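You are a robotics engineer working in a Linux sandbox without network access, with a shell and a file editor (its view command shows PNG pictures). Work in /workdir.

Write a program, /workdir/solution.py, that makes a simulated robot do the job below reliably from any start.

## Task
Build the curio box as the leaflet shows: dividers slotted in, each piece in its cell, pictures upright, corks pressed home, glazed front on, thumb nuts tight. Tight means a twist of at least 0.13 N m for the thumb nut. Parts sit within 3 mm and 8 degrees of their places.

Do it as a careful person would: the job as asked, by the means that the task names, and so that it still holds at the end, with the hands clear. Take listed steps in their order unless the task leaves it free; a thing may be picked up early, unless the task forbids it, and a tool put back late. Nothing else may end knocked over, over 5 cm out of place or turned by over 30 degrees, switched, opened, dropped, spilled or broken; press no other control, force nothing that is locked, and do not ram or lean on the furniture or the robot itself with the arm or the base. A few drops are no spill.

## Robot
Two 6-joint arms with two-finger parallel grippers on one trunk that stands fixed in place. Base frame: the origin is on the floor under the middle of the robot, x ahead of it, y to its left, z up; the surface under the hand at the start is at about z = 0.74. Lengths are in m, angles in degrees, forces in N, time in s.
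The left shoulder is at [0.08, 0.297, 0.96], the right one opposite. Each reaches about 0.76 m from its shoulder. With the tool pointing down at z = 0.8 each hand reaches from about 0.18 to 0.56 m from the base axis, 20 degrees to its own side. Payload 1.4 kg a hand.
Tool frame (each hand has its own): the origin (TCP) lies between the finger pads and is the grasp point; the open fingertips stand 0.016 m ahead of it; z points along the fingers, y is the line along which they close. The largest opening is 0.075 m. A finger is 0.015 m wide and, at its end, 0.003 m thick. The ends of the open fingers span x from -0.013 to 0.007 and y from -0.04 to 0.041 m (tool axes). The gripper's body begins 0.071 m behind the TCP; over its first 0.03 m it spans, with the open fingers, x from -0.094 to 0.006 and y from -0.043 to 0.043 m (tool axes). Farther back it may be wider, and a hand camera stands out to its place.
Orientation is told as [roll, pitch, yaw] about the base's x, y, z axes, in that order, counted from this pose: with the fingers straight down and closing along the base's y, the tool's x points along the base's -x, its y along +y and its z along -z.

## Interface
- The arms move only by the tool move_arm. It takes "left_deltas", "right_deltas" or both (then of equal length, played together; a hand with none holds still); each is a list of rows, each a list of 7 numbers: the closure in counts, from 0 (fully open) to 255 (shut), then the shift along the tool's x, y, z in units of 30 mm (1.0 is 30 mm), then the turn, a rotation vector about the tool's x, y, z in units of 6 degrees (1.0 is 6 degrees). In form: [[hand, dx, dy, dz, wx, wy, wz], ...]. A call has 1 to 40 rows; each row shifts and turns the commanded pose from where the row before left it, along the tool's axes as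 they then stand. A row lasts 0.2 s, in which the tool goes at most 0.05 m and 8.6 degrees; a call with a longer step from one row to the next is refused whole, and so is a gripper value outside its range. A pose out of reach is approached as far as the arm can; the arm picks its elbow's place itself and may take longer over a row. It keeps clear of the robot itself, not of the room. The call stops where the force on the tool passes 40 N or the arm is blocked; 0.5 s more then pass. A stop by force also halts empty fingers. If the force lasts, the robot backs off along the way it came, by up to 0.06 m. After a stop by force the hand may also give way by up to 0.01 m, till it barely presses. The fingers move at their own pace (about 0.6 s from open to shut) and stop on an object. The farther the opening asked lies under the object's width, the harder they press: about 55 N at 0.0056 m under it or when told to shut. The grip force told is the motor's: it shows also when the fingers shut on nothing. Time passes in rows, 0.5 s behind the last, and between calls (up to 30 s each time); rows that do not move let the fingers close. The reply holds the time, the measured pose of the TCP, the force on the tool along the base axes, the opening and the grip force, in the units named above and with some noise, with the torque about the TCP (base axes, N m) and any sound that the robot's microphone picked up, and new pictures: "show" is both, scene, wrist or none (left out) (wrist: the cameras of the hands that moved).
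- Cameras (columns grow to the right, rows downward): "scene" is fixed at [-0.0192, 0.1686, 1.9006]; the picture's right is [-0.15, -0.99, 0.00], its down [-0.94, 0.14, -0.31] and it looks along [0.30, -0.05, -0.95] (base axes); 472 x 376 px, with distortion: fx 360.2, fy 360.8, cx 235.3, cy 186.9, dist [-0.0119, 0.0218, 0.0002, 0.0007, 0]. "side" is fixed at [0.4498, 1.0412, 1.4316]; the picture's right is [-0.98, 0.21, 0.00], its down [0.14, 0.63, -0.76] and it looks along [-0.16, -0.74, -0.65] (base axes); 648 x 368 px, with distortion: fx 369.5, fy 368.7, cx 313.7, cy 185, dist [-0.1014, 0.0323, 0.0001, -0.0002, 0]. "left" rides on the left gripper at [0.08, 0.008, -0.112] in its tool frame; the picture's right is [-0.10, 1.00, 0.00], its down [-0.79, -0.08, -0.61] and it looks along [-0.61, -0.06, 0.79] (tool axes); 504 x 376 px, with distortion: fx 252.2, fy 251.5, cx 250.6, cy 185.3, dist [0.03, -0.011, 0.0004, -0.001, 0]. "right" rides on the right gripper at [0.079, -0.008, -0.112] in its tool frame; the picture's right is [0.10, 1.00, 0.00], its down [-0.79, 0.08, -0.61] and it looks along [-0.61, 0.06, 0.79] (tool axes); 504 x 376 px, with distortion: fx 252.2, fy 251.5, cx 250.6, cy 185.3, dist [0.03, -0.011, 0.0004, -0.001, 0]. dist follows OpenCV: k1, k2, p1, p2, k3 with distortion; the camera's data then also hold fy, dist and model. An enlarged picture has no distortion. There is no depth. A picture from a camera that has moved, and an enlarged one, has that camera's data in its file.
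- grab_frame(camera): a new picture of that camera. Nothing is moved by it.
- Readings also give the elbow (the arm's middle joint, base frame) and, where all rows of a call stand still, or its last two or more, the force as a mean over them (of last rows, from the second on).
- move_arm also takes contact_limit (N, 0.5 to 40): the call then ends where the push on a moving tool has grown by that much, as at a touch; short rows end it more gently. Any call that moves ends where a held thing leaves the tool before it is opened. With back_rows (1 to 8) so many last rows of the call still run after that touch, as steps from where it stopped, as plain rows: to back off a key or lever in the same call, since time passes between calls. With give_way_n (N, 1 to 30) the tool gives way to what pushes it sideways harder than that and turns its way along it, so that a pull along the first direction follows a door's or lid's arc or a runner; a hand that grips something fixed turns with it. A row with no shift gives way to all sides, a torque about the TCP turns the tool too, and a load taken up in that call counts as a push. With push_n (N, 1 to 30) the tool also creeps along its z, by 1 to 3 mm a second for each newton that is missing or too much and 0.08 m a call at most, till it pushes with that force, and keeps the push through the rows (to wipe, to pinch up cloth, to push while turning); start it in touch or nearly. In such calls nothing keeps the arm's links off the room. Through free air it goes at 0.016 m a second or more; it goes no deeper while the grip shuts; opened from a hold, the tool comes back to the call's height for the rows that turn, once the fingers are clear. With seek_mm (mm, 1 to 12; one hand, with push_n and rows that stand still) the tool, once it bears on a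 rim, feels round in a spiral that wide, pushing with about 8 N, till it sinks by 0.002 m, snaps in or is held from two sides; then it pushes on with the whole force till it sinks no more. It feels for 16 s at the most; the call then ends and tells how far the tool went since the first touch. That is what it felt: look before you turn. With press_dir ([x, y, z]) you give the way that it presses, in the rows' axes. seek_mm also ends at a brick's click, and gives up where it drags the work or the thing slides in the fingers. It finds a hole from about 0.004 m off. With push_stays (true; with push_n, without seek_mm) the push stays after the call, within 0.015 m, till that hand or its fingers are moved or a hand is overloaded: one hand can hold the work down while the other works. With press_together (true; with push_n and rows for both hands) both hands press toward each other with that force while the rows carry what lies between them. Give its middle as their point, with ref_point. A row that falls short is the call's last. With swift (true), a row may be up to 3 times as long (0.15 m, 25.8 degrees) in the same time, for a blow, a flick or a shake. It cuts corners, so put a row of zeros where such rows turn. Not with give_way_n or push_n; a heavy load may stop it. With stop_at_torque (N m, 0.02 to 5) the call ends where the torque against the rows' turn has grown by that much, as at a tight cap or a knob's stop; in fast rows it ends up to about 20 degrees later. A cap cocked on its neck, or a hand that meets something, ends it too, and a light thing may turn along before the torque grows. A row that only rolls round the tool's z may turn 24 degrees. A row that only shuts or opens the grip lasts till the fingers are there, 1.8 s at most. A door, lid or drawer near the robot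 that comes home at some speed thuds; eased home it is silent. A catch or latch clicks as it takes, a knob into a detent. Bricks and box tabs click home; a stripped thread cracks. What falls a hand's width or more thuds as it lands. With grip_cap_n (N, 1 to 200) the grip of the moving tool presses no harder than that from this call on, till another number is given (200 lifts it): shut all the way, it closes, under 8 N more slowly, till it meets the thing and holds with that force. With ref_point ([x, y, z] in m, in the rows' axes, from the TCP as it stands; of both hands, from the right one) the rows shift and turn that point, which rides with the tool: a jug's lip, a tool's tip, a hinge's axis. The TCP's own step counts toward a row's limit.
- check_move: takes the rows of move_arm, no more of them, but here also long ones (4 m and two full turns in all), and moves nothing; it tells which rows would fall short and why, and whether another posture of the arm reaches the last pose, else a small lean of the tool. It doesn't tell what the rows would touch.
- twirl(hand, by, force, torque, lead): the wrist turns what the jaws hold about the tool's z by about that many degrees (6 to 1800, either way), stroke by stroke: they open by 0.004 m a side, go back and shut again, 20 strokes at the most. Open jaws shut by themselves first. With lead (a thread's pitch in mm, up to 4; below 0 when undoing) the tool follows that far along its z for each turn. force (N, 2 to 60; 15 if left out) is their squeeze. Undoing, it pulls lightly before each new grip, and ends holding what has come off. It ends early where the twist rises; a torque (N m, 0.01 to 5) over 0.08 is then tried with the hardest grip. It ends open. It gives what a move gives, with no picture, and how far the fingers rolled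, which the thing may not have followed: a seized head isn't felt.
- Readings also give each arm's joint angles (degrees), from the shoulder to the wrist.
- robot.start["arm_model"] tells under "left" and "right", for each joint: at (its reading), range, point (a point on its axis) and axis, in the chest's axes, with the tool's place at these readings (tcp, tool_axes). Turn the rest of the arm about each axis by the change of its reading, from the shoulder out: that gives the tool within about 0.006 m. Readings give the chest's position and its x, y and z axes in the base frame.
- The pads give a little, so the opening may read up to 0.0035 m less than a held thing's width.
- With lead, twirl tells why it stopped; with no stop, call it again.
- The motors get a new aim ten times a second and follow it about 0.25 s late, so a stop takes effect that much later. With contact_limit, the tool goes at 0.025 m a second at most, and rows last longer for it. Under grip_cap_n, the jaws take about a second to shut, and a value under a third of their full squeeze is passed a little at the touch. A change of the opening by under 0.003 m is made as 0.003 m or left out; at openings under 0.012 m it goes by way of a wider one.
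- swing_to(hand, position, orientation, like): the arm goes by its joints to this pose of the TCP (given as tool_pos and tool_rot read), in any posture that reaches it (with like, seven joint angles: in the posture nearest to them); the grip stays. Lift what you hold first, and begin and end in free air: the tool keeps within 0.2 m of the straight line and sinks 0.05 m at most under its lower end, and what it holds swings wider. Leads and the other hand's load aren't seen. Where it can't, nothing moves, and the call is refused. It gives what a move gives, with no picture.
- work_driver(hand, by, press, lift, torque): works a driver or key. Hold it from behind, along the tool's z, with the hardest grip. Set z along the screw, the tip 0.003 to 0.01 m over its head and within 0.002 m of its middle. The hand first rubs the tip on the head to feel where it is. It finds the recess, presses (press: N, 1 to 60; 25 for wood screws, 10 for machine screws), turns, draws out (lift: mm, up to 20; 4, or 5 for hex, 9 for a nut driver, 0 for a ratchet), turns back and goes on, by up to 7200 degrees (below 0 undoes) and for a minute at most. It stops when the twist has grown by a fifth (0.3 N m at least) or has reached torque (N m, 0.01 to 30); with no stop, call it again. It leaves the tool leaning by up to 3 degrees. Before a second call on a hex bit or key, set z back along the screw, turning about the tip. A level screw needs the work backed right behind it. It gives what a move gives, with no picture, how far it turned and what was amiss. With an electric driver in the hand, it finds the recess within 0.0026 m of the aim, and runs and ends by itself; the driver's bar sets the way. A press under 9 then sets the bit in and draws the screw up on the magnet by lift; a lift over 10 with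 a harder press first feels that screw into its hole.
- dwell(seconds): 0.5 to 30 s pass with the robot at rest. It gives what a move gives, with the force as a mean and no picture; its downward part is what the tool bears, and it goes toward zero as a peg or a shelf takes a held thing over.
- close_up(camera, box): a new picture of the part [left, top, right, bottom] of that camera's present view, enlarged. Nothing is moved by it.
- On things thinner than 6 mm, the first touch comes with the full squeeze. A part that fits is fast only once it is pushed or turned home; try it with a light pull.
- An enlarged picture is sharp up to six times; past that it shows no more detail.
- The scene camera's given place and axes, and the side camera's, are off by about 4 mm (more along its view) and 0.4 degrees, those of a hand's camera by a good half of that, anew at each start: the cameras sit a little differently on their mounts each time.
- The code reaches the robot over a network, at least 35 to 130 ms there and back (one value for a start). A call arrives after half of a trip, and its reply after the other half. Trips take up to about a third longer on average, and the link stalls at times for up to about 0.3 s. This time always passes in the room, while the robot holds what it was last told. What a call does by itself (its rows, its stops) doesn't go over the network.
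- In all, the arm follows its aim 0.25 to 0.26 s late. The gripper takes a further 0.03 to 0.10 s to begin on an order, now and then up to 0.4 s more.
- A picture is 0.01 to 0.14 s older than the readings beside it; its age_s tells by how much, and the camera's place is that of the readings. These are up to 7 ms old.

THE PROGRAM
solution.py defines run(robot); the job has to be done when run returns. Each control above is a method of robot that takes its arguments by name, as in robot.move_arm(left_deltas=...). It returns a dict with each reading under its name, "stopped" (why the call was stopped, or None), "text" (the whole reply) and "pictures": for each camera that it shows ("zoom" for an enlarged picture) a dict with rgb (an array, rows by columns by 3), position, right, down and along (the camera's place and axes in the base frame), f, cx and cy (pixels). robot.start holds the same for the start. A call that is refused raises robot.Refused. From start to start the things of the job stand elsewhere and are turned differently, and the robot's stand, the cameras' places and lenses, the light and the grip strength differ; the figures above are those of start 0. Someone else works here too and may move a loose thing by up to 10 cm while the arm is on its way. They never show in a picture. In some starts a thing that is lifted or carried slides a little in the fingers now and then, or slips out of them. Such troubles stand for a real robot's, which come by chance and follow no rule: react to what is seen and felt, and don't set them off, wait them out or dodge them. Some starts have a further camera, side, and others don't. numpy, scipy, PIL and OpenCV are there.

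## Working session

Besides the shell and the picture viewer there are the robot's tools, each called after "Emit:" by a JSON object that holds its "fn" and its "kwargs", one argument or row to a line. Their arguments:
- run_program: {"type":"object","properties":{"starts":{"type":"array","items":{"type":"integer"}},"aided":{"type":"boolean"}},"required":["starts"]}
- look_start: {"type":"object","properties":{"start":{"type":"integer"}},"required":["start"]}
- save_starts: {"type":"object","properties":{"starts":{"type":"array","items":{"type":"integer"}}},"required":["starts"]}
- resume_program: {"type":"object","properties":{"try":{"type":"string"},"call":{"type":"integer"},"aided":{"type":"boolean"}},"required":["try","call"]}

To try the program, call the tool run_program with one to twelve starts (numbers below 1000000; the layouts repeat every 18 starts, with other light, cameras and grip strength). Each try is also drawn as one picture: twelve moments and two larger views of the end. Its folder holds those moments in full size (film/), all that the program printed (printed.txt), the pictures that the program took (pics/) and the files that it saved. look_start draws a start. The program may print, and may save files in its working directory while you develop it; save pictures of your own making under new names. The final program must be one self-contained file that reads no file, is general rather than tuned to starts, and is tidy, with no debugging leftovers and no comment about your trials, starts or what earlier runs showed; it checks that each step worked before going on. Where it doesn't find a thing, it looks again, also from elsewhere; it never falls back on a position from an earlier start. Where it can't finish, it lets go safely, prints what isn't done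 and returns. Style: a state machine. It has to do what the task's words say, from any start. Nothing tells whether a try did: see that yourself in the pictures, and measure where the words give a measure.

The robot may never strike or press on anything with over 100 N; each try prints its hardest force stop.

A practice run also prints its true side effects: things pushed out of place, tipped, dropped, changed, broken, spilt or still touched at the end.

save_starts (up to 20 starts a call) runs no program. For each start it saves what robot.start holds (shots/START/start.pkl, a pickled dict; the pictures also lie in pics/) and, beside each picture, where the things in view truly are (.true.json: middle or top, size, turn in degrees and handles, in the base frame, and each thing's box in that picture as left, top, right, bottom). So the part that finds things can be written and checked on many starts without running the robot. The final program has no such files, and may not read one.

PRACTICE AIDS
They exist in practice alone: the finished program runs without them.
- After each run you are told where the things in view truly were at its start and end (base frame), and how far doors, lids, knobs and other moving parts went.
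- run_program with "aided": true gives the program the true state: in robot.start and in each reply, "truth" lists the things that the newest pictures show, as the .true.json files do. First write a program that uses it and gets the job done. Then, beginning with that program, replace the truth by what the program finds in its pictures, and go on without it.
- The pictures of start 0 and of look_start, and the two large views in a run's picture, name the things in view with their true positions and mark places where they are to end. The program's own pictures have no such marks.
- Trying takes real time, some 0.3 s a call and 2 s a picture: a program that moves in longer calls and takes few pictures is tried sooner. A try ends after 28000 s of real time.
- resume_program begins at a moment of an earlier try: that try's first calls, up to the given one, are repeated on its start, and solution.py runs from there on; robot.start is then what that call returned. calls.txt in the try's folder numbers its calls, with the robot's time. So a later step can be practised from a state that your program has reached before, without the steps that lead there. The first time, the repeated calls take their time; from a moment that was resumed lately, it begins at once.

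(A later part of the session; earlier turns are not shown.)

```bash
cd /workdir && cat src/p4_arm.py src/p5_space.py
```

```text
# ---------------------------------------------------------------------------------------------
# Calibration and arm motion

NO_LOAD = np.zeros((0, 3))


class Calibration:
    """A Kalman filter for what the readings get wrong, and for the place of the case.

    Per arm it holds the joints' offsets and sag, a drift of the TCP that the joints take up, the tilt of the base and
    the camera's seat. The drift about cancels the offsets in the middle of the arm's range.
    """
    PART = {"left": slice(0, 20), "right": slice(20, 40)}
    MIDDLE = np.array([0, 32, 99, 49, 0, 0]) * DEG

    def __init__(self):
        mean = np.r_[np.zeros(6), np.array([0.03, 0.03, 0.4]) * DEG, np.zeros(11)]
        spread = np.r_[np.array([0.8, 0.6, 0.6, 4, 1.8, 3.5, 0.02, 0.05, 0.2]) * DEG, np.full(3, 4 * MM),
                       np.full(2, 0.7 * DEG), np.full(3, 2.2 * MM), np.full(3, 0.2 * DEG)]
        motion, torques = leverage("left", self.MIDDLE)
        ties = np.eye(20)
        ties[9:12, :9] = -np.c_[motion[:3], motion[:3, 1:4] * torques]
        self.state = np.r_[ties @ mean, ties @ mean, 0, 0, 0]
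        self.covariance = block_diag(*[ties * spread**2 @ ties.T] * 2, np.zeros((3, 3)))
        self.pivots = {side: frame(None, forward(side, self.MIDDLE)[0][:3, 3]) for side in SIDES}
        self.mounts = {}

    def own(self, side, state=None):
        return (self.state if state is None else state)[self.PART[side]]

    def base(self, side, state=None):
        return self.pivots[side] @ frame(rot([*self.own(side, state)[12:14], 0])) @ inv(self.pivots[side])

    def error(self, side, q, state=None):
        """What the joints' true angles differ by from these readings."""
        own, (motion, torques) = self.own(side, state), leverage(side, q)
        error = own[:6] + np.linalg.solve(motion.T @ motion + 1e-4 * np.eye(6), own[9:12] @ motion[:3])
        error[1:4] += own[6:9] * torques
        return error

    def tool(self, side, q, state=None):
        return self.base(side, state) @ forward(side, q + self.error(side, q, state))[0]

    def camera(self, side, q, state=None):
        return self.tool(side, q, state) @ self.mounts[side] @ twist(self.own(side, state)[14:])

    def case(self, state=None):
        return on_table(*(self.state if state is None else state)[40:])

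    def angles(self, side, pose):
        """The joint readings at which the tool truly has this pose, or comes as near to it as it can.

        The elbow's error grows as the inverse of its bend, so each round solves for the bend directly.
        """
        true = inverse(side, inv(self.base(side)) @ pose)
        true[2] = max(true[2], STRAIGHT)
        q = true + FOLDING * max(50 * DEG - true[2], 0)
        for _ in range(4):
            error = self.error(side, q)
            product = error[2] * (q[2] - STRAIGHT)
            bend = max(true[2] - STRAIGHT, 4 * DEG, 2 * np.sqrt(max(product, 0)))
            q = true - error
            q += FOLDING * (STRAIGHT + (bend + np.sqrt(abs(bend**2 - 4 * product))) / 2 - q[2])
        return q

    def expect_case(self, pose):
        """Starts anew from the scene camera's word on where the case is."""
        self.state[40:] = *pose[:2, 3], yaw_of(pose)
        self.covariance = block_diag(self.covariance[:40, :40], np.diag([6 * MM, 6 * MM, 0.5 * DEG]) ** 2)

    def update(self, side, q, fit, body, noise):
        """Takes in the fit of a body whose pose `body(state)` gives. Tells whether it was credible enough for that."""
        camera, axes, expected = self.camera(side, q), fit.axes, inv(body(self.state))

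        def apparent(state):
            return untwist(inv(axes) @ camera @ inv(self.camera(side, q, state)) @ body(state) @ expected @ axes)

        seen = untwist(inv(axes) @ fit.pose @ expected @ axes)
        noise = np.linalg.inv(fit.information * 0.3 + 1e-3 * np.eye(6)) + np.diag(noise) ** 2
        used = np.r_[np.arange(40)[self.PART[side]], 40:43]
        state, H = self.state.copy(), np.zeros((6, 43))
        for _ in range(2):
            here = apparent(state)
            H[:, used] = np.array([apparent(state + 1e-5 * step) - here for step in np.eye(43)[used]]).T / 1e-5
            spread = H @ self.covariance @ H.T + noise
            gain = self.covariance @ H.T @ np.linalg.inv(spread)
            miss = seen - here + H @ (state - self.state)
            state = self.state + gain @ miss
        note("    surprise", np.sqrt(miss @ np.linalg.solve(spread, miss) / 6))  #D
        if miss @ np.linalg.solve(spread, miss) > 6 * 4**2:
            return False
        self.state, self.covariance = state, self.covariance - gain @ spread @ gain.T
        return True


class Arm:
    """One arm, moved and read in true poses. `load` holds points of what it carries, in the tool frame."""
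    PLAY = np.array([0.8, 0.6, 0.6, 0.5, 0.8, 0.8]) * DEG
    KEEP_OFF = np.array([2, 2, 5, 1.5, 2, 2]) * DEG
    STIFFNESS = np.array([80.0, 80, 80, 40, 10, 10])

    def __init__(self, robot, side, calibration):
        self.robot, self.side, self.calibration = robot, side, calibration
        self.closure, self.load, self.heard, self.in_step = 0.0, NO_LOAD, 0, True
        self.take(robot.start)
        self.command = self.reading
        calibration.mounts[side] = inv(self.reading) @ Picture(robot.start["pictures"][side]).pose

    def take(self, reply):
        roll, pitch, yaw = np.array(reply[self.side + "_tool_rot"]) * DEG
        self.reading = frame(rot_z(yaw) @ rot_y(pitch) @ rot_x(roll) @ DOWN, reply[self.side + "_tool_pos"])
        self.q = inverse(self.side, self.reading)
        self.width = reply[self.side + "_width"]
        self.force = np.array(reply[self.side + "_ft_force"])
        self.torque = np.array(reply[self.side + "_wrist_torque"])
        self.reply = reply

    @property
    def pose(self):
        return self.calibration.tool(self.side, self.q)

    @property
    def camera(self):
        return self.calibration.camera(self.side, self.q)

    @property
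    def aim(self):
        """The true pose that the command stands for."""
        return self.calibration.tool(self.side, inverse(self.side, self.command))

    def angles(self, pose):
        return self.calibration.angles(self.side, pose)

    def true(self, q):
        return q + self.calibration.error(self.side, q)

    def slack(self, q):
        """How far the nearest joint is from its limit, as read or in truth. The elbow counts less, as it nears its end fast."""
        both = np.array([q, self.true(q)])
        room = np.minimum(both.min(0) - JOINT_LOW, JOINT_HIGH - both.max(0))
        room[2] = (min(room[2], q[2] - np.ptp(both[:, 2]) - JOINT_LOW[2]) - 6 * DEG) * 0.5
        return room.min()

    def paced(self, start, goal):
        """The poses, one a row, on the way between two joint readings. A nearly straight elbow moves slowly,
        and so does the arm where the readings' error changes fast."""
        shares = np.linspace(0, 1, 2 + int(np.abs(goal - start).max() / (4 * DEG)))
        path = start + (goal - start) * shares[:, None]
        ways = np.array([untwist(inv(a) @ b) for a, b in itertools.pairwise(forward(self.side, q)[0] for q in path)])
        elbow = np.abs(np.diff(path[:, 2])) / (np.interp(path[1:, 2] / DEG, (45, 85), (2.5, 6)) * DEG)
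        drift = np.abs(np.diff([self.true(q) - q for q in path], axis=0)).max(1) / DEG
        rows = np.r_[0, np.cumsum(np.max([norm(ways[:, :3]) / 0.045, norm(ways[:, 3:]) / (7.8 * DEG), elbow, drift], axis=0) + 1e-6)]
        return [forward(self.side, start + (goal - start) * share)[0]
                for share in np.interp(np.linspace(0, rows[-1], int(rows[-1]) + 2)[1:], rows, shares)]

    def swing(self, *waypoints, pause=0, **options):
        """Goes by the joints through these joint readings, each kept inside the limits."""
        steps = []
        for q in waypoints:
            for pose in self.paced(inverse(self.side, self.command), np.clip(q, JOINT_LOW + self.KEEP_OFF, JOINT_HIGH - self.KEEP_OFF)):
                steps.append(untwist(inv(self.command) @ pose))
                self.command = pose
        rows = [[float(v) for v in (self.closure, *step[:3] / 0.03, *step[3:] / (6 * DEG))]
                for step in steps + [np.zeros(6)] * pause]
        for first in range(0, len(rows), 40):
            self.take(self.robot.move_arm(**{self.side + "_deltas": rows[first:first + 40]}, **options))
            self.heard += self.reply["text"].count("heard: snap")
            if self.reply["stopped"] or "out of reach" in self.reply["text"]:
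                self.command, self.in_step = self.reading, False
                raise Trouble(f"the {self.side} arm stopped: {self.reply['stopped'] or 'it fell short'}")

    def send(self, poses, **options):
        self.swing(*map(self.angles, poses), **options)

    def get_in_step(self):
        """After a stop or hard work the robot's commanded pose is only roughly known; an absolute move sets it anew."""
        roll, pitch, yaw = Rotation.from_matrix(self.command[:3, :3] @ DOWN).as_euler("xyz", degrees=True)
        self.in_step = False
        with contextlib.suppress(self.robot.Refused):
            self.take(self.robot.swing_to(hand=self.side, position=self.command[:3, 3].tolist(), orientation=[roll, pitch, yaw],
                                          like=list(self.reply[self.side + "_joint angles"])))
            self.in_step = True
        note("  in step", self.in_step, inv(self.command) @ self.reading)  #D

    def line(self, *targets, step=40 * MM, turn=7 * DEG, **options):
        """Goes straight through these true poses."""
        poses, last = [], self.aim
        for target in targets:
            way = untwist(inv(last) @ target)
            count = int(max(norm(way[:3]) / step, norm(way[3:]) / turn)) + 1
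            poses += [blend(last, target, (k + 1) / count) for k in range(count)]
            last = target
        self.send(poses, **options)

    def nudge(self, target, gain=1.0, **options):
        """Moves the command by what the tool lacks of this true pose."""
        way = untwist(inv(self.pose) @ target) * gain
        count = int(max(norm(way[:3]) / 0.01, norm(way[3:]) / (4 * DEG))) + 1
        lead = inverse(self.side, self.command) - self.q
        self.swing(*(self.angles(self.pose @ twist(way * (k + 1) / count)) + lead for k in range(count)), **options)

    def settle(self, target, across=0.8 * MM, height=1.5 * MM, tries=5):
        for _ in range(tries):
            if gap_xy(self.pose, target) < across and abs(self.pose[2, 3] - target[2, 3]) < height:
                break
            self.nudge(target, 0.8)

    def come_down(self, target, bias):
        """Backs off and comes down to the pose, with the joints' play taken up the same way each time."""
        high, middle, low = (self.angles(raised(target, height)) + bias for height in (0.01, 0.004, 0))
        way = np.sign(low - high)
        way[[0, 4, 5]] = 1
        back = high - way * self.PLAY
        self.swing(self.angles(raised(self.aim, 0.008)), back, back, high, high, middle, low)

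    def sink(self, depth, rows=3):
        self.send([raised(self.aim, -depth * (k + 1) / rows) for k in range(rows)])

    def wiggle(self, radius, turns=2):
        """Circles about the command, wider where the arm is softer."""
        ring = [[radius * np.cos(a), (radius + 1.5 * MM) * np.sin(a), 0] for a in np.arange(6 * turns) * np.pi / 3]
        self.send([shifted(self.aim, rot_z(self.q[0]) @ offset) for offset in ring] + [self.aim])

    def leaning(self, q, point, force):
        """The joint command that makes a point of the tool, held up at these joint readings, bear with this force."""
        lever = forward(self.side, self.true(q))[0][:3, :3] @ point
        return q + np.r_[force, np.cross(lever, force)] @ leverage(self.side, self.true(q))[0] / self.STIFFNESS

    def jaws(self, width, **options):
        self.closure = float(np.clip(255 * (1 - width / 0.075), 0, 255))
        self.swing(pause=1, **options)

    def hand(self, tool=None, margin=1.5):
        """The hand as a body that hides things."""
        return self.pose if tool is None else tool, finger_models(round(self.width / MM), UNKNOWN, margin) + [PALM]

    def picture(self):
        picture = Picture(self.robot.grab_frame(camera=self.side)["pictures"][self.side])
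        picture.pose = self.camera
        return picture


def enlarged(robot, camera, whole, low, high):
    """A part of a camera's view, with its pose carried over from the whole picture."""
    picture = Picture(robot.close_up(camera=camera, box=[int(round(v)) for v in (*low, *high)])["pictures"]["zoom"])
    picture.pose = whole.pose @ inv(whole.told) @ picture.told
    return picture


def close_up(robot, camera, whole, points):
    """An enlarged picture that holds these points."""
    pixels = np.clip(whole.pixels(points), 0, whole.size)
    half = whole.size / 2 * np.clip((np.ptp(pixels, axis=0) / whole.size).max(), 1 / 6, 1)
    middle = np.clip((pixels.min(0) + pixels.max(0)) / 2, half, whole.size - half)
    return enlarged(robot, camera, whole, middle - half, middle + half)


# ---------------------------------------------------------------------------------------------
# Free space

class Terrain:
    """A height map of what stands on the table, widened by several margins. Well beyond the mat, all counts as taken."""
    MARGINS = (1, 2, 4, 7, 12)
    ORIGIN, SHAPE = np.array([0.0, -0.8]), (1000, 1700)

    def __init__(self, bodies, leaflet=on_table(0.8, 0), mat=np.array([[0.9, -0.8], [0.9, 0.9]])):
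        heights = np.zeros(self.SHAPE, np.uint8)
        footprints = [apply(pose, solid.corners()) for pose, solids in bodies for solid in solids]
        footprints += [apply(leaflet, block_hull((x, 200), (-215, 215), (0, (x + 4) * 1.73)).corners())
                       for x in range(0, 150, 4)]
        for corners in sorted(footprints, key=lambda corners: corners[:, 2].max()):
            outline = cv2.convexHull(np.round((corners[:, :2] - self.ORIGIN)[:, ::-1] / MM * 8).astype(np.int32))
            cv2.fillConvexPoly(heights, outline, min((corners[:, 2].max() - TABLE_Z) / MM, 255), shift=3)
        heights[:165, 360:1240] = 123
        for shoulder in SHOULDER.values():
            cv2.circle(heights, np.round((shoulder[:2] - self.ORIGIN)[::-1] / MM).astype(int).tolist(), 64, 254, -1)
        right, left = (mat[:, 1].min() - 0.12 - self.ORIGIN[1]) / MM, (mat[:, 1].max() + 0.12 - self.ORIGIN[1]) / MM
        heights[240:, :max(int(right), 0)] = heights[240:, int(left):] = 210
        heights[int(max(mat[:, 0].max(), leaflet[0, 3] + 0.19) / MM) + 10:] = 255
        self.maps = [cv2.dilate(heights, cv2.getStructuringElement(cv2.MORPH_ELLIPSE, (2 * m + 1, 2 * m + 1)))
                     for m in self.MARGINS]

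    def clearance(self, points, least=0):
        """The widest margin, in mm, by which all points stay beside what is higher than they are."""
        i, j = np.clip(np.round((points[:, :2] - self.ORIGIN) / MM), 0, np.subtract(self.SHAPE, 1)).astype(int).T
        height = np.minimum((points[:, 2] - TABLE_Z) / MM, 255)
        for margin, heights in list(zip(self.MARGINS, self.maps))[::-1]:
            if margin >= least and (height > heights[i, j]).all():
                return margin
        return 0

    def shows(self, eye, point):
        """Whether the line of sight passes over everything."""
        return self.clearance(np.linspace(point, eye, 40)) > 0


@functools.lru_cache(maxsize=None)
def hand_points(width_mm):
    """Points on the hand in the tool frame; those far from the fingertips stand out by a margin."""
    fingers = np.vstack([hull.edges()[0] for hull in finger_models(width_mm)])
    fingers[:, 0] *= np.where((fingers[:, 0] < 0) & (fingers[:, 2] < 0), 1.18, 1)
    points = [fingers[fingers[:, 2] > -30 * MM], fingers[::6]]
    points += [part for hull in (PALM, WRIST, CAMERA) for part in (hull.edges()[0], hull.corners())]
    return np.vstack(points)


def arm_points(arm, q):
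    """Points under the forearm and the wrist."""
    places = forward(arm.side, arm.true(q))[1]
    spine = np.vstack([np.linspace(places[2], places[3], 6), places[4]])
    return (spine[:, None] + 0.035 * np.array([[1, 0, -1], [-1, 0, -1], [0, 1, -1], [0, -1, -1]])).reshape(-1, 3)


def body_points(arm, q):
    """Points on the hand, its load and the arm at these joint readings."""
    hand = np.vstack([hand_points(int(arm.width / MM))[::3], arm.load])
    return np.vstack([apply(arm.calibration.tool(arm.side, q), hand), arm_points(arm, q)])


def arm_body(arm):
    """The whole arm as a body that hides things."""
    places = forward(arm.side, arm.true(arm.q))[1]
    cube = block_hull(*[(-45, 45)] * 3).corners()
    links = [Hull(np.vstack([a + cube, b + cube]) / MM) for a, b in zip(places[1:], places[2:])]
    return np.eye(4), links + [Posed(arm.pose, solid) for solid in arm.hand()[1] + [WRIST, CAMERA]]


def plan_swing(arm, goal, terrain, other):
    """Joint waypoints from where the arm is to `goal`, drawn back as far as it takes to pass freely."""
    others = cKDTree(body_points(other, other.q))

    def apart(points):
        return others.query(points[::4], distance_upper_bound=0.1)[0].min()

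    def free(a, b):
        count = int(np.abs(b - a).max() / (3 * DEG)) + 2
        for k in range(1, count):
            q = a + (b - a) * k / count
            room = 15 * MM * min(1.0, np.abs(q - arm.q).max() / (12 * DEG), np.abs(q - goal).max() / (12 * DEG))
            world = body_points(arm, q)
            if apart(world) < berth:
                return False
            if not terrain.clearance(world - UP * room, least=7 if room > 14 * MM else 1):
                return False
        return True

    def retreats(q):
        """Places to draw back to from these joint readings: straight up, or by the shoulder."""
        up = [arm.angles(raised(arm.calibration.tool(arm.side, q), height)) for height in (0.04, 0.08, 0.13)]
        back = [np.clip(q + angle * DEG * np.array([0, -1, 0.45, 0.4, 0, 0]), JOINT_LOW + 0.17, JOINT_HIGH - 0.17)
                for angle in (12, 24, 40, 60, 80)]
        return [q] + [via for via in up + back if arm.slack(via) > 2 * DEG and free(q, via)]

    berth = min(0.07, *(0.85 * apart(body_points(arm, q)) for q in (arm.q, goal)))
    if free(arm.q, goal):
        return [goal]
    routes = [[arm.q, a, b, goal] for a, b in itertools.product(retreats(arm.q), retreats(goal))]
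    for _, a, b, _ in sorted(routes, key=lambda route: np.abs(np.diff(route, axis=0)).max(1).sum()):
        if free(a, b):
            return [via for via in (a, b) if via is not arm.q and via is not goal] + [goal]
    return None


def looking_at(arm, point, axes, distance, row=-0.25):
    """The tool pose with these axes that shows the point over the fingertips."""
    mount = arm.calibration.mounts[arm.side]
    return frame(axes, point - axes @ apply(mount, np.array([0, row, 1]) * distance))


def bearing(side, point):
    return np.arctan2(point[1] - SHOULDER[side][1], point[0] - SHOULDER[side][0])


def viewpoints(arms, points, terrain):
    """Arms and tool poses whose camera shows these points, the best first."""
    middle, options = points.mean(0), []
    for arm, yaw, lean, distance in itertools.product(arms, (0, -25, 25, -50, 50), (25, 10, 40, 55), (0.2, 0.27, 0.36)):
        pose = looking_at(arm, middle, pointing(bearing(arm.side, middle) + yaw * DEG, lean * DEG), distance)
        q = arm.angles(pose)
        if arm.slack(q) > 4 * DEG and terrain.clearance(body_points(arm, q) - UP * 0.025, 12):
            eye = (pose @ arm.calibration.mounts[arm.side])[:3, 3]
            seen = np.mean([terrain.shows(eye, point) for point in points])
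            options.append((seen - distance + 0.5 * unit(eye - middle)[2] - 0.1 * abs(q[0]), arm, pose))
    return [option[1:] for option in sorted(options, key=lambda option: -option[0])]
```

```bash
cd /workdir && grep -v -e kept -e "head pan" runs/051_start58/log.txt | grep -n -e "==" -e TROUBLE -e route -e pulled -e touch -e dragged | cut -c1-200 | awk '/bee block/{f=1} f' | head -70; grep -n TROUBLE -B14 -A6 runs/051_start58/log.txt | grep -v -e kept -e "head pan" | cut -c1-200 | head -60
```

```text
631:== approach bee block call 1030 t 1123 cpu 124 mem 260
635:== drag bee block call 1035 t 1138 cpu 125 mem 260
638:  touch [2.7 -0.5 -1.7] [-0.5 -0.6 1.3] ([786.0 -137.0 753.0] 0 161.00)
639:  pulled [-5.8 1.5 -0.3] [10.5 2.9 -1.5] ([785.0 -138.0 753.0] 0 161.00)
640:  pulled [-15.3 4.5 -1.3] [3.6 0.9 1.2] ([785.0 -137.0 753.0] 0 161.00)
641:  pulled [-25.6 9.2 -1.1] [3.7 0.1 -0.3] ([783.0 -137.0 754.0] 6 161.00)
642:  dragged ([784.0 -137.0 753.0] 0 161.00)
643:== choose bee block call 1055 t 1153 cpu 125 mem 260
644:  route [757.0 -125.9] (25.36 drag right 63.00 0.47 63.00 [736.4 -154.2])
645:== approach bee block call 1056 t 1153 cpu 126 mem 260
664:== survey bee block call 1072 t 1167 cpu 127 mem 260
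667:== choose bee block call 1089 t 1174 cpu 130 mem 260
668:  route [784.2 -138.4] (31.60 drag right 63.00 1.25 -63.00 [749.5 -133.9])
669:== approach bee block call 1090 t 1174 cpu 131 mem 260
673:== drag bee block call 1094 t 1189 cpu 131 mem 260
676:  touch [1.9 -0.3 -1.7] [-3.1 -0.8 2.8] ([784.0 -137.0 753.0] 1 161.00)
677:  pulled [-6.8 0.2 -0.7] [9.7 3.0 -2.1] ([784.0 -137.0 753.0] 0 161.00)
678:  pulled [-18.4 0.6 -1.3] [3.6 -0.3 0.5] ([784.0 -137.0 753.0] 0 161.00)
679:  pulled [-30.1 3.0 -1.3] [4.0 1.3 0.9] ([783.0 -137.0 753.0] 1 161.00)
680:  dragged ([783.0 -137.0 753.0] 0 161.00)
681:== choose bee block call 1111 t 1203 cpu 131 mem 260
682:  route [752.4 -134.3] (25.23 drag right 63.00 -3.14 50.50 [740.5 -150.4])
683:== approach bee block call 1112 t 1203 cpu 132 mem 260
702:== survey bee block call 1128 t 1215 cpu 133 mem 260
705:== choose bee block call 1145 t 1222 cpu 136 mem 261
706:  route [783.0 -138.0] (30.89 drag right 63.00 1.24 -63.00 [748.3 -133.5])
707:== approach bee block call 1146 t 1222 cpu 138 mem 261
711:== drag bee block call 1150 t 1237 cpu 138 mem 261
714:  touch [1.3 -0.2 -2.0] [-0.6 -0.9 2.6] ([783.0 -137.0 753.0] 0 161.00)
715:  pulled [-6.8 0.2 -1.2] [5.0 1.5 0.5] ([783.0 -137.0 753.0] 0 161.00)
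716:  pulled [-18.2 -1.5 -1.5] [2.9 0.5 1.3] ([782.0 -138.0 753.0] 0 161.00)
717:  pulled [-29.2 0.3 -1.5] [2.4 0.5 0.5] ([782.0 -138.0 753.0] 0 161.00)
718:  dragged ([782.0 -138.0 753.0] 0 161.00)
719:== choose bee block call 1169 t 1252 cpu 138 mem 261
720:  route [752.5 -135.0] (25.23 drag right 63.00 -3.18 50.50 [740.6 -151.0])
721:== approach bee block call 1170 t 1252 cpu 139 mem 261
740:== survey bee block call 1186 t 1265 cpu 140 mem 261
743:== choose bee block call 1203 t 1271 cpu 143 mem 261
744:  route [781.9 -138.3] (30.36 drag right 63.00 1.25 -63.00 [747.2 -133.8])
745:== approach bee block call 1204 t 1271 cpu 145 mem 261
749:== drag bee block call 1208 t 1287 cpu 145 mem 261
752:  touch [1.8 -0.7 -1.9] [-0.3 0.8 2.2] ([782.0 -138.0 753.0] 1 161.00)
753:  pulled [-7.4 -0.3 -0.6] [9.3 2.0 -2.2] ([781.0 -138.0 753.0] 0 161.00)
754:  pulled [-18.0 -0.5 -0.9] [4.4 0.7 -1.0] ([781.0 -138.0 753.0] 0 160.00)
755:  pulled [-29.4 0.5 -1.4] [3.1 1.9 1.2] ([781.0 -138.0 753.0] 0 160.00)
756:  dragged ([781.0 -138.0 753.0] 0 160.00)
757:== choose bee block call 1228 t 1302 cpu 145 mem 261
758:  route [750.7 -136.3] (24.91 drag right 63.00 -3.17 50.50 [738.8 -152.4])
759:== approach bee block call 1229 t 1302 cpu 146 mem 261
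778:== survey bee block call 1245 t 1315 cpu 147 mem 261
781:== choose bee block call 1262 t 1322 cpu 151 mem 261
782:  route [780.0 -139.5] (29.64 drag right 63.00 1.25 -63.00 [745.3 -135.0])
783:== approach bee block call 1263 t 1322 cpu 153 mem 261
787:== drag bee block call 1267 t 1338 cpu 153 mem 261
790:  touch [1.6 0.1 -1.7] [-0.4 0.1 1.2] ([781.0 -138.0 753.0] 0 160.00)
791:  pulled [-6.1 -1.1 -0.9] [8.0 2.8 -1.6] ([780.0 -138.0 753.0] 0 160.00)
792:  pulled [-18.0 0.1 -1.5] [3.4 0.2 0.0] ([780.0 -138.0 753.0] 0 160.00)
793:  pulled [-30.5 0.7 -1.1] [3.0 0.7 0.5] ([778.0 -138.0 754.0] 5 160.00)
794:  dragged ([779.0 -138.0 753.0] 0 160.00)
795:== choose bee block call 1284 t 1351 cpu 153 mem 261
796:  route [749.1 -137.8] (24.63 drag right 63.00 -3.16 50.50 [737.2 -153.8])
797:== approach bee block call 1285 t 1351 cpu 154 mem 261
816:== survey bee block call 1301 t 1363 cpu 155 mem 261
819:== choose bee block call 1318 t 1370 cpu 158 mem 261
820:  route [778.9 -138.3] (29.39 drag right 63.00 5.55 63.00 [736.5 -194.0])
821:== approach bee block call 1319 t 1370 cpu 160 mem 261
825:== drag bee block call 1323 t 1385 cpu 160 mem 261
828:  touch [1.8 -2.2 -2.0] [0.0 0.7 2.1] ([779.0 -138.0 753.0] 0 160.00)
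829:  pulled [-10.6 -17.4 -0.8] [8.2 1.8 -1.7] ([778.0 -139.0 753.0] 0 160.00)
830:  pulled [-24.5 -37.9 -1.9] [-2.3 -0.3 2.9] ([775.0 -143.0 753.0] 0 161.00)
489-  look [0.8 0.3 10.2 | -0.1 -0.0 0.0] (0.76 486) [-0.4 -0.7 0.8]
490-  look [0.8 -0.1 8.9 | 0.2 -0.3 0.2] (0.75 483) [0.4 0.6 1.8]
491-  look [-1.7 -1.1 7.5 | -0.1 0.1 0.1] (0.75 488) [-6.2 -4.5 1.2]
492-  look [-1.3 -0.6 -0.1 | -0.2 0.1 0.1] (0.76 427) [-0.3 0.5 1.1]
493-  look [0.5 0.8 -0.1 | -0.0 -0.3 0.0] (0.75 425) [-3.5 -2.7 2.3]
494-== check cork call 774 t 830 cpu 96 mem 247
495-  offset 0.89 84 [-1.6 1.2 -1.5 | 0.5 0.5 0.0] (0.76 646)
496-  true ([94.6 33.4 33.0] tilt 0 yaw -61.00 (0.77 0.78) case [-0.4 1.2 0.0 | 0.0 0.0 -0.3])
497-== choose cork call 776 t 830 cpu 96 mem 247
498-== press cork call 776 t 830 cpu 96 mem 247
499-  press with 7.52 left 25.00 [-28.5 55.9 63.8 30.7 0.7 -0.1]
500-  press 8 [0.2 -0.4 0.5] 40.64 [-1.9 1.4 9.2] (0.90 400) ([95.6 33.3 32.0] tilt 0 yaw -61.00 (0.76 0.78) case [-0.4 1.2 0.0 | 0.0 0.0 -0.3])
501-    TEXT 789 heard: snap
502-    TEXT 789 stopped in row 9 (left hand): the arm was blocked (hand on something outside); the commanded pose is now the measured one
503:TROUBLE cork the left arm stopped: stopped in row 9 (left hand): the arm was blocked (hand on something outside); the commanded pose is now the measured one
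504-== recover cork call 789 t 855 cpu 97 mem 247
505-  in step True [0.1 -0.4 -2.4 | -0.5 -0.3 0.3]
506-== survey cork call 792 t 862 cpu 97 mem 247
507-find_case 0.83 0.90 [0.9 -1.4 -0.0 | 0.0 -0.0 0.7] [-0.3 -0.2 -0.0 | 0.0 -0.1 -0.3]
508-assign 9 () [0.8 0.8 0.9]
509-== choose cork call 808 t 862 cpu 100 mem 260
```

```bash
cd /workdir && grep -v -e kept -e "head pan" runs/051_start89/log.txt | cut -c1-200 | awk '/watch block/{f=1} f' | head -120
```

```text
assign 15 (watch block thumb nut) [0.6 0.8 0.8]
== calibrate long divider call 18 t 8 cpu 5 mem 247
  view 0 0.93 664 [-9.8 -3.5 -5.7 | -0.8 -5.3 3.8]
    surprise 0.78
  fingers 0.67 [-1.1 0.1 -1.7 | -0.0 -0.0 -0.0]
    surprise 0.39
  view 1 0.82 437 [2.1 -1.8 1.7 | 0.6 0.1 0.0]
    surprise 0.87
  fingers 0.60 [0.3 0.0 -0.4 | -0.0 -0.0 0.0]
  view 2 0.87 597 [1.1 -0.4 -1.4 | -0.9 -0.5 0.1]
    surprise 1.10
  fingers 0.91 [0.1 0.1 -0.0 | 0.0 -0.0 -0.0]
    surprise 0.09
  view 3 0.85 626 [-0.9 -1.4 0.8 | -0.2 -0.4 0.1]
    surprise 0.82
  fingers 0.69 [-0.0 0.3 -0.0 | 0.0 -0.0 -0.0]
    surprise 0.11
  view 4 0.85 418 [-0.0 1.1 -1.8 | -0.2 -0.1 -0.0]
    surprise 0.87
  fingers 0.71 [-0.2 0.3 0.2 | 0.0 0.0 -0.0]
    surprise 0.20
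  view 5 0.82 540 [0.3 -0.3 -0.2 | -0.1 -0.2 -0.1]
    surprise 0.48
  fingers 0.55 [-0.1 0.3 -0.0 | 0.0 -0.0 -0.0]
  view 6 0.83 419 [0.7 1.9 0.4 | -0.3 0.2 -0.1]
    surprise 1.80
  fingers 0.63 [-0.2 0.2 0.1 | 0.0 -0.0 -0.0]
    surprise 0.15
  view 0 0.88 740 [-3.8 1.1 0.8 | -2.6 -1.4 2.2]
    surprise 0.83
  fingers 0.68 [-0.2 1.9 0.4 | 0.0 -0.0 -0.0]
    surprise 0.36
  view 1 0.85 447 [-1.2 1.2 0.9 | -0.1 -0.2 -0.4]
    surprise 0.82
  fingers 0.78 [-0.0 0.4 0.1 | 0.0 -0.0 -0.0]
    surprise 0.17
  view 2 0.90 463 [0.9 -0.4 2.7 | -0.3 -0.8 0.2]
    surprise 0.99
  fingers 0.62 [-0.1 0.2 0.6 | 0.0 -0.0 -0.0]
    surprise 0.24
  view 3 0.80 517 [0.8 0.2 -1.5 | -0.1 0.1 0.0]
    surprise 0.75
  fingers 0.67 [-0.2 0.2 0.6 | 0.0 0.0 -0.0]
    surprise 0.18
  view 4 0.86 579 [0.7 0.1 -0.1 | 0.0 0.2 0.2]
    surprise 0.63
  fingers 0.77 [-0.2 0.3 0.7 | 0.0 0.0 -0.0]
    surprise 0.26
  view 5 0.88 509 [0.2 0.2 -0.0 | -0.0 0.1 0.0]
    surprise 0.23
  fingers 0.44 [-0.1 0.3 0.4 | 0.0 0.0 -0.0]
  view 6 0.82 664 [-0.2 0.3 0.3 | 0.2 0.1 -0.2]
    surprise 0.61
  fingers 0.76 [-0.1 0.3 0.7 | 0.0 -0.0 -0.0]
    surprise 0.37
calibrated [-4.9 1.0 0.0 | 0.0 0.0 0.1] [-4.2 -6.8 11.3 88.1 5.7 -67.4 0.4 0.6 6.8 22.2 6.5 -2.1 -3.9 -2.8 0.2 -1.7 0.6 3.3 -4.7 -4.9] [15.4 -8.3 5.3 24.1 48.5 -18.7 0.4 0.5 4.7 5.1 3.7 1.1 -6.6 -2.4 
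== search long divider call 51 t 90 cpu 11 mem 247
  search [722.4 333.6 752.0] 9
assign 1 (watch block) [0.6 0.9]
  search [476.5 294.2 752.0] 7
assign 0 (watch block) [0.6]
== choose long divider call 58 t 106 cpu 14 mem 247
  route [649.0 -193.6] None
  shift (3.44 [-0.1 -91.0 0.0 | 0.0 0.0 20.0] 0.00)
== approach short divider call 59 t 106 cpu 19 mem 247
  rack (0.90) 346 [0.4 0.3 0.1 | 0.0 -0.0 -0.4] home [0.4 0.3 0.1 | 0.0 -0.0 -0.4]
  hover 0.99 75 [-0.0 -0.2 0.2 | -0.0 -0.0 0.1]
== shift short divider call 63 t 125 cpu 20 mem 247
  at grip [-0.6 -0.5 -0.2 | 0.1 0.0 -0.0] [0.0 -0.5 1.4]
  shut 2.40 58.10 [0.0 -0.1 0.2 | 0.1 0.1 -0.0] [0.6 -0.4 0.7]
  rack truth (([651.0 -195.0 22.0] 0) ([617.0 -115.0 22.0] 0) ([617.0 -275.0 22.0] 0) ([583.0 -195.0 22.0] 0))
  shifted [-0.2 -0.7 -2.2 | 0.1 0.1 -0.2] [0.5 -1.0 1.6] 2.40 (([564.0 -186.0 22.0] 0) ([504.0 -122.0 22.0] 0) ([559.0 -271.0 22.0] 0) ([498.0 -208.0 27.0] 1))
  rack (0.82) 312 [2.8 2.8 0.0 | 0.0 -0.0 -0.4] home [2.1 -86.1 0.0 | 0.0 0.0 19.6]
  rack truth (([564.0 -186.0 22.0] 0) ([504.0 -122.0 22.0] 0) ([559.0 -271.0 22.0] 0) ([499.0 -208.0 22.0] 0))
== choose short divider call 82 t 142 cpu 20 mem 247
  route [560.9 -184.4] (5.71 insert right 40.00 -7.07 0.00 [477.7 126.4])
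== approach long divider call 83 t 142 cpu 21 mem 247
  rack (0.89) 362 [5.3 0.6 0.0 | 0.0 -0.0 0.2] home [6.8 -83.7 0.0 | 0.0 -0.0 19.8]
  hover 0.83 113 [-0.0 0.5 -0.0 | -0.0 -0.0 0.1]
== grip long divider call 86 t 150 cpu 21 mem 247
  at grip [0.2 0.8 0.3 | -0.2 -0.2 0.0] [8.8 4.4 -1.4]
  shut 2.00 58.00 [0.4 -0.5 1.9 | 0.1 -0.3 -0.2] [-0.2 1.7 1.0]
  rack (0.93) 198 [-0.8 -0.9 0.0 | -0.0 0.0 -0.2] home [6.4 -84.9 0.0 | -0.0 -0.0 19.6]
== insert long divider call 95 t 158 cpu 21 mem 247
  over [-1.5 2.0 1.0 | -0.3 -0.1 -0.1] (0.88 452)
helper 33 0.83
  large 0.98 218 [1.1 0.1 -2.7 | -0.0 -0.6 -0.0]
  look [-4.9 1.4 79.2 | -0.4 -0.6 -0.4] (0.80 608) [-1.3 -0.2 -0.3]
  large 0.88 363 [0.3 0.1 0.3 | 0.0 -0.1 0.0]
  look [-1.5 -0.3 57.3 | -0.4 -1.4 0.1] (0.86 455) [-0.2 0.3 0.1]
  large 0.84 361 [0.1 0.1 0.0 | -0.0 -0.0 -0.0]
  look [-1.0 -0.9 42.6 | 0.2 -1.4 -0.0] (0.85 434) [2.7 2.0 0.7]
  large 0.86 363 [0.2 0.1 0.2 | 0.0 0.0 -0.0]
  look [1.0 0.2 40.5 | -0.1 -1.1 0.0] (0.83 414) [1.9 1.2 0.2]
  large 0.86 361 [-0.2 -0.1 -0.3 | -0.0 -0.0 0.0]
  look [-0.2 -1.2 44.2 | -0.0 -1.4 -0.0] (0.82 415) [1.6 1.5 0.4]
  large 0.85 362 [0.1 0.0 -0.0 | -0.0 -0.0 -0.0]
  look [-0.7 0.1 41.6 | 0.1 -1.4 -0.1] (0.81 408) [0.6 0.9 0.6]
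  large 0.84 358 [-0.1 -0.0 0.1 | 0.0 0.0 -0.1]
  look [-0.8 0.4 34.1 | 0.1 -1.4 -0.0] (0.80 390) [-4.9 -3.6 1.1]
  large 0.91 353 [0.1 0.0 0.4 | 0.0 0.0 0.0]
  look [-0.4 0.4 27.5 | -0.2 -1.5 -0.1] (0.81 373) [5.9 5.3 -0.1]
  large 0.90 346 [-0.2 -0.2 -0.5 | -0.1 0.0 0.0]
  look [-0.4 0.4 17.6 | 0.3 -0.2 -0.1] (0.76 373) [-7.4 -5.1 0.3]
  large 0.93 335 [1.4 0.3 1.2 | 0.1 0.2 -0.0]
  look [-0.6 0.4 4.5 | 0.2 0.0 -0.2] (0.70 349) [-0.8 -1.2 0.4]
  large 0.92 246 [-1.3 -0.3 -1.1 | 0.0 -0.1 0.0]
  look [0.1 -0.1 -0.0 | 0.2 -0.1 -0.1] (0.75 324) [8.4 6.0 1.8]
  large 0.94 250 [-0.0 0.0 -0.1 | -0.0 0.0 0.0]
  look [0.1 -0.1 0.0 | 0.2 -0.0 -0.1] (0.73 330) [1.9 -0.2 4.7]
== check long divider call 149 t 201 cpu 29 mem 247
  offset 0.78 121 [0.0 0.1 0.6 | -0.0 0.1 0.0] (0.84 550)
  true ([-1.0 0.0 24.0] tilt 0 yaw -180.00 (0.75 0.78) case [1.4 2.3 0.0 | 0.0 0.0 0.5])
== choose long divider call 150 t 201 cpu 29 mem 247
  route [503.2 -124.8] (4.22 insert left 30.00 -38.00 0.00 [477.1 190.4])
  route [557.1 -275.5] (12.13 stage right 20.00 -36.26 0.00 [478.3 62.4])
  route [497.9 -211.7] (6.08 insert left 48.00 -40.67 0.00 [477.1 190.4])
== approach short divider call 151 t 201 cpu 31 mem 247
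  rack (0.66) 210 [-3.9 2.7 -0.0 | -0.0 -0.0 0.1] home [1.7 -83.6 -0.0 | -0.0 -0.0 19.7]
  hover 0.96 55 [-0.0 -0.0 0.0 | -0.0 -0.0 -0.1]
```

```bash
cd /workdir && grep -v -e kept -e "head pan" runs/051_start89/log.txt | cut -c1-200 | awk '/== .* watch block/{f=1} f' | head -120; head -30 runs/051_start89/log.txt | cut -c1-200
```

```text
== survey watch block call 782 t 829 cpu 102 mem 247
find_case 0.81 0.78 [-1.2 -0.6 -0.0 | 0.0 -0.0 0.0] [-0.1 0.2 -0.0 | 0.0 -0.0 0.0]
assign 5 (watch block thumb nut) [0.6 1.0 1.0]
== search watch block call 799 t 835 cpu 105 mem 262
  search [720.0 331.5 752.0] 10
assign 1 (watch block) [0.6 0.9]
  search [456.4 295.7 752.0] 7
assign 0 (watch block) [0.6]
== choose watch block call 805 t 849 cpu 106 mem 262
== survey watch block call 805 t 849 cpu 106 mem 262
find_case 0.81 0.78 [-1.2 -0.6 -0.0 | 0.0 -0.0 0.0] [0.0 -0.0 -0.0 | 0.0 -0.0 0.0]
assign 5 (watch block thumb nut) [0.6 1.0 1.0]
== search watch block call 822 t 854 cpu 109 mem 262
  search [720.0 331.5 752.0] 10
assign 1 (watch block) [0.6 0.9]
  search [456.4 295.7 752.0] 7
assign 0 (watch block) [0.6]
== choose watch block call 828 t 868 cpu 110 mem 262
== survey watch block call 828 t 868 cpu 110 mem 262
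find_case 0.81 0.78 [-1.2 -0.6 -0.0 | 0.0 -0.0 0.0] [-0.0 0.0 -0.0 | 0.0 -0.0 0.0]
assign 5 (watch block thumb nut) [0.6 1.0 1.0]
== search watch block call 845 t 874 cpu 114 mem 262
  search [720.0 331.5 752.0] 10
assign 1 (watch block) [0.6 0.9]
  search [456.4 295.7 752.0] 7
assign 0 (watch block) [0.6]
== choose watch block call 851 t 888 cpu 114 mem 262
== survey watch block call 851 t 888 cpu 114 mem 262
find_case 0.81 0.78 [-1.2 -0.6 -0.0 | 0.0 -0.0 -0.0] [0.0 -0.0 -0.0 | 0.0 -0.0 -0.0]
assign 5 (watch block thumb nut) [0.6 1.0 1.0]
== search watch block call 868 t 893 cpu 118 mem 262
  search [720.0 331.5 752.0] 10
assign 1 (watch block) [0.6 0.8]
  search [456.4 295.7 752.0] 7
assign 0 (watch block) [0.6]
== choose watch block call 874 t 908 cpu 119 mem 262
== survey watch block call 874 t 908 cpu 119 mem 262
find_case 0.81 0.78 [-1.2 -0.6 -0.0 | 0.0 -0.0 0.0] [0.0 -0.0 -0.0 | 0.0 -0.0 0.0]
assign 5 (watch block thumb nut) [0.6 1.0 1.0]
== search watch block call 891 t 913 cpu 123 mem 262
  search [720.0 331.5 752.0] 10
assign 1 (watch block) [0.6 0.9]
  search [456.4 295.7 752.0] 7
assign 0 (watch block) [0.6]
== choose watch block call 897 t 928 cpu 123 mem 262
== survey watch block call 897 t 928 cpu 123 mem 262
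find_case 0.81 0.78 [-1.2 -0.6 -0.0 | 0.0 -0.0 -0.0] [0.0 0.0 -0.0 | 0.0 -0.0 -0.0]
assign 5 (watch block thumb nut) [0.6 1.0 1.0]
== search watch block call 914 t 933 cpu 127 mem 262
  search [720.0 331.5 752.0] 10
assign 1 (watch block) [0.6 0.9]
  search [456.4 295.7 752.0] 7
assign 0 (watch block) [0.6]
== choose watch block call 920 t 948 cpu 129 mem 262
== survey watch block call 920 t 948 cpu 129 mem 262
find_case 0.81 0.78 [-1.2 -0.6 -0.0 | 0.0 -0.0 -0.0] [-0.0 -0.0 -0.0 | 0.0 -0.0 -0.0]
assign 5 (watch block thumb nut) [0.6 1.0 1.0]
== search watch block call 937 t 953 cpu 133 mem 262
  search [720.0 331.5 752.0] 10
assign 1 (watch block) [0.6 0.8]
  search [456.4 295.7 752.0] 7
assign 0 (watch block) [0.6]
== choose watch block call 943 t 968 cpu 133 mem 262
== survey watch block call 943 t 968 cpu 133 mem 262
find_case 0.81 0.78 [-1.2 -0.6 -0.0 | 0.0 -0.0 0.0] [0.0 0.0 -0.0 | 0.0 -0.0 0.0]
assign 5 (watch block thumb nut) [0.6 1.0 1.0]
== search watch block call 960 t 973 cpu 137 mem 262
  search [720.0 331.5 752.0] 10
assign 1 (watch block) [0.6 0.9]
  search [456.4 295.7 752.0] 7
assign 0 (watch block) [0.6]
== choose watch block call 966 t 988 cpu 138 mem 262
== survey watch block call 966 t 988 cpu 138 mem 262
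find_case 0.81 0.78 [-1.2 -0.6 -0.0 | 0.0 -0.0 0.0] [0.0 -0.0 -0.0 | 0.0 -0.0 0.0]
assign 5 (watch block thumb nut) [0.6 1.0 1.0]
== search watch block call 983 t 993 cpu 141 mem 262
  search [720.0 331.5 752.0] 10
assign 1 (watch block) [0.6 0.9]
  search [456.4 295.7 752.0] 7
assign 0 (watch block) [0.6]
== choose watch block call 989 t 1007 cpu 142 mem 262
== survey watch block call 989 t 1007 cpu 142 mem 262
find_case 0.81 0.78 [-1.2 -0.6 -0.0 | 0.0 -0.0 -0.0] [0.0 0.0 -0.0 | 0.0 -0.0 -0.0]
assign 5 (watch block thumb nut) [0.6 1.0 1.0]
== search watch block call 1006 t 1012 cpu 145 mem 262
  search [720.0 331.5 752.0] 10
assign 1 (watch block) [0.6 0.9]
  search [456.4 295.7 752.0] 7
assign 0 (watch block) [0.6]
== choose watch block call 1012 t 1027 cpu 146 mem 262
== survey watch block call 1012 t 1027 cpu 146 mem 262
find_case 0.81 0.78 [-1.2 -0.6 -0.0 | 0.0 -0.0 0.0] [-0.0 0.0 -0.0 | 0.0 -0.0 0.0]
assign 5 (watch block thumb nut) [0.6 1.0 1.0]
== search watch block call 1029 t 1032 cpu 150 mem 262
  search [720.0 331.5 752.0] 10
assign 1 (watch block) [0.6 0.9]
  search [456.4 295.7 752.0] 7
assign 0 (watch block) [0.6]
== choose watch block call 1035 t 1047 cpu 151 mem 262
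== survey watch block call 1035 t 1047 cpu 151 mem 262
find_case 0.81 0.78 [-1.2 -0.6 -0.0 | 0.0 -0.0 -0.0] [0.0 0.0 -0.0 | 0.0 -0.0 -0.0]
assign 5 (watch block thumb nut) [0.6 1.0 1.0]
== search watch block call 1052 t 1052 cpu 155 mem 262
  search [720.0 331.5 752.0] 10
assign 1 (watch block) [0.6 0.9]
  search [456.4 295.7 752.0] 7
assign 0 (watch block) [0.6]
== choose watch block call 1058 t 1067 cpu 156 mem 262
== finish watch block call 1058 t 1067 cpu 156 mem 262
== survey long divider call 0 t 0 cpu 1 mem 105
find_case 0.86 0.88 [-2.3 -3.3 -6.0 | -0.0 -0.0 -0.6] [-2.3 -3.3 -6.0 | -0.0 -0.0 -0.6]
leaflet ((0.73 153 [628.1 68.9]) (0.68 201 [592.4 231.3]) (0.61 148 [582.7 260.9]))
assign 15 (watch block thumb nut) [0.6 0.8 0.8]
== calibrate long divider call 18 t 8 cpu 5 mem 247
  view 0 0.93 664 [-9.8 -3.5 -5.7 | -0.8 -5.3 3.8]
    surprise 0.78
  fingers 0.67 [-1.1 0.1 -1.7 | -0.0 -0.0 -0.0]
    surprise 0.39
  view 1 0.82 437 [2.1 -1.8 1.7 | 0.6 0.1 0.0]
    surprise 0.87
  fingers 0.60 [0.3 0.0 -0.4 | -0.0 -0.0 0.0]
  view 2 0.87 597 [1.1 -0.4 -1.4 | -0.9 -0.5 0.1]
    surprise 1.10
  fingers 0.91 [0.1 0.1 -0.0 | 0.0 -0.0 -0.0]
    surprise 0.09
  view 3 0.85 626 [-0.9 -1.4 0.8 | -0.2 -0.4 0.1]
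    surprise 0.82
  fingers 0.69 [-0.0 0.3 -0.0 | 0.0 -0.0 -0.0]
    surprise 0.11
  view 4 0.85 418 [-0.0 1.1 -1.8 | -0.2 -0.1 -0.0]
    surprise 0.87
  fingers 0.71 [-0.2 0.3 0.2 | 0.0 0.0 -0.0]
    surprise 0.20
  view 5 0.82 540 [0.3 -0.3 -0.2 | -0.1 -0.2 -0.1]
    surprise 0.48
  fingers 0.55 [-0.1 0.3 -0.0 | 0.0 -0.0 -0.0]
  view 6 0.83 419 [0.7 1.9 0.4 | -0.3 0.2 -0.1]
    surprise 1.80
  fingers 0.63 [-0.2 0.2 0.1 | 0.0 -0.0 -0.0]
```

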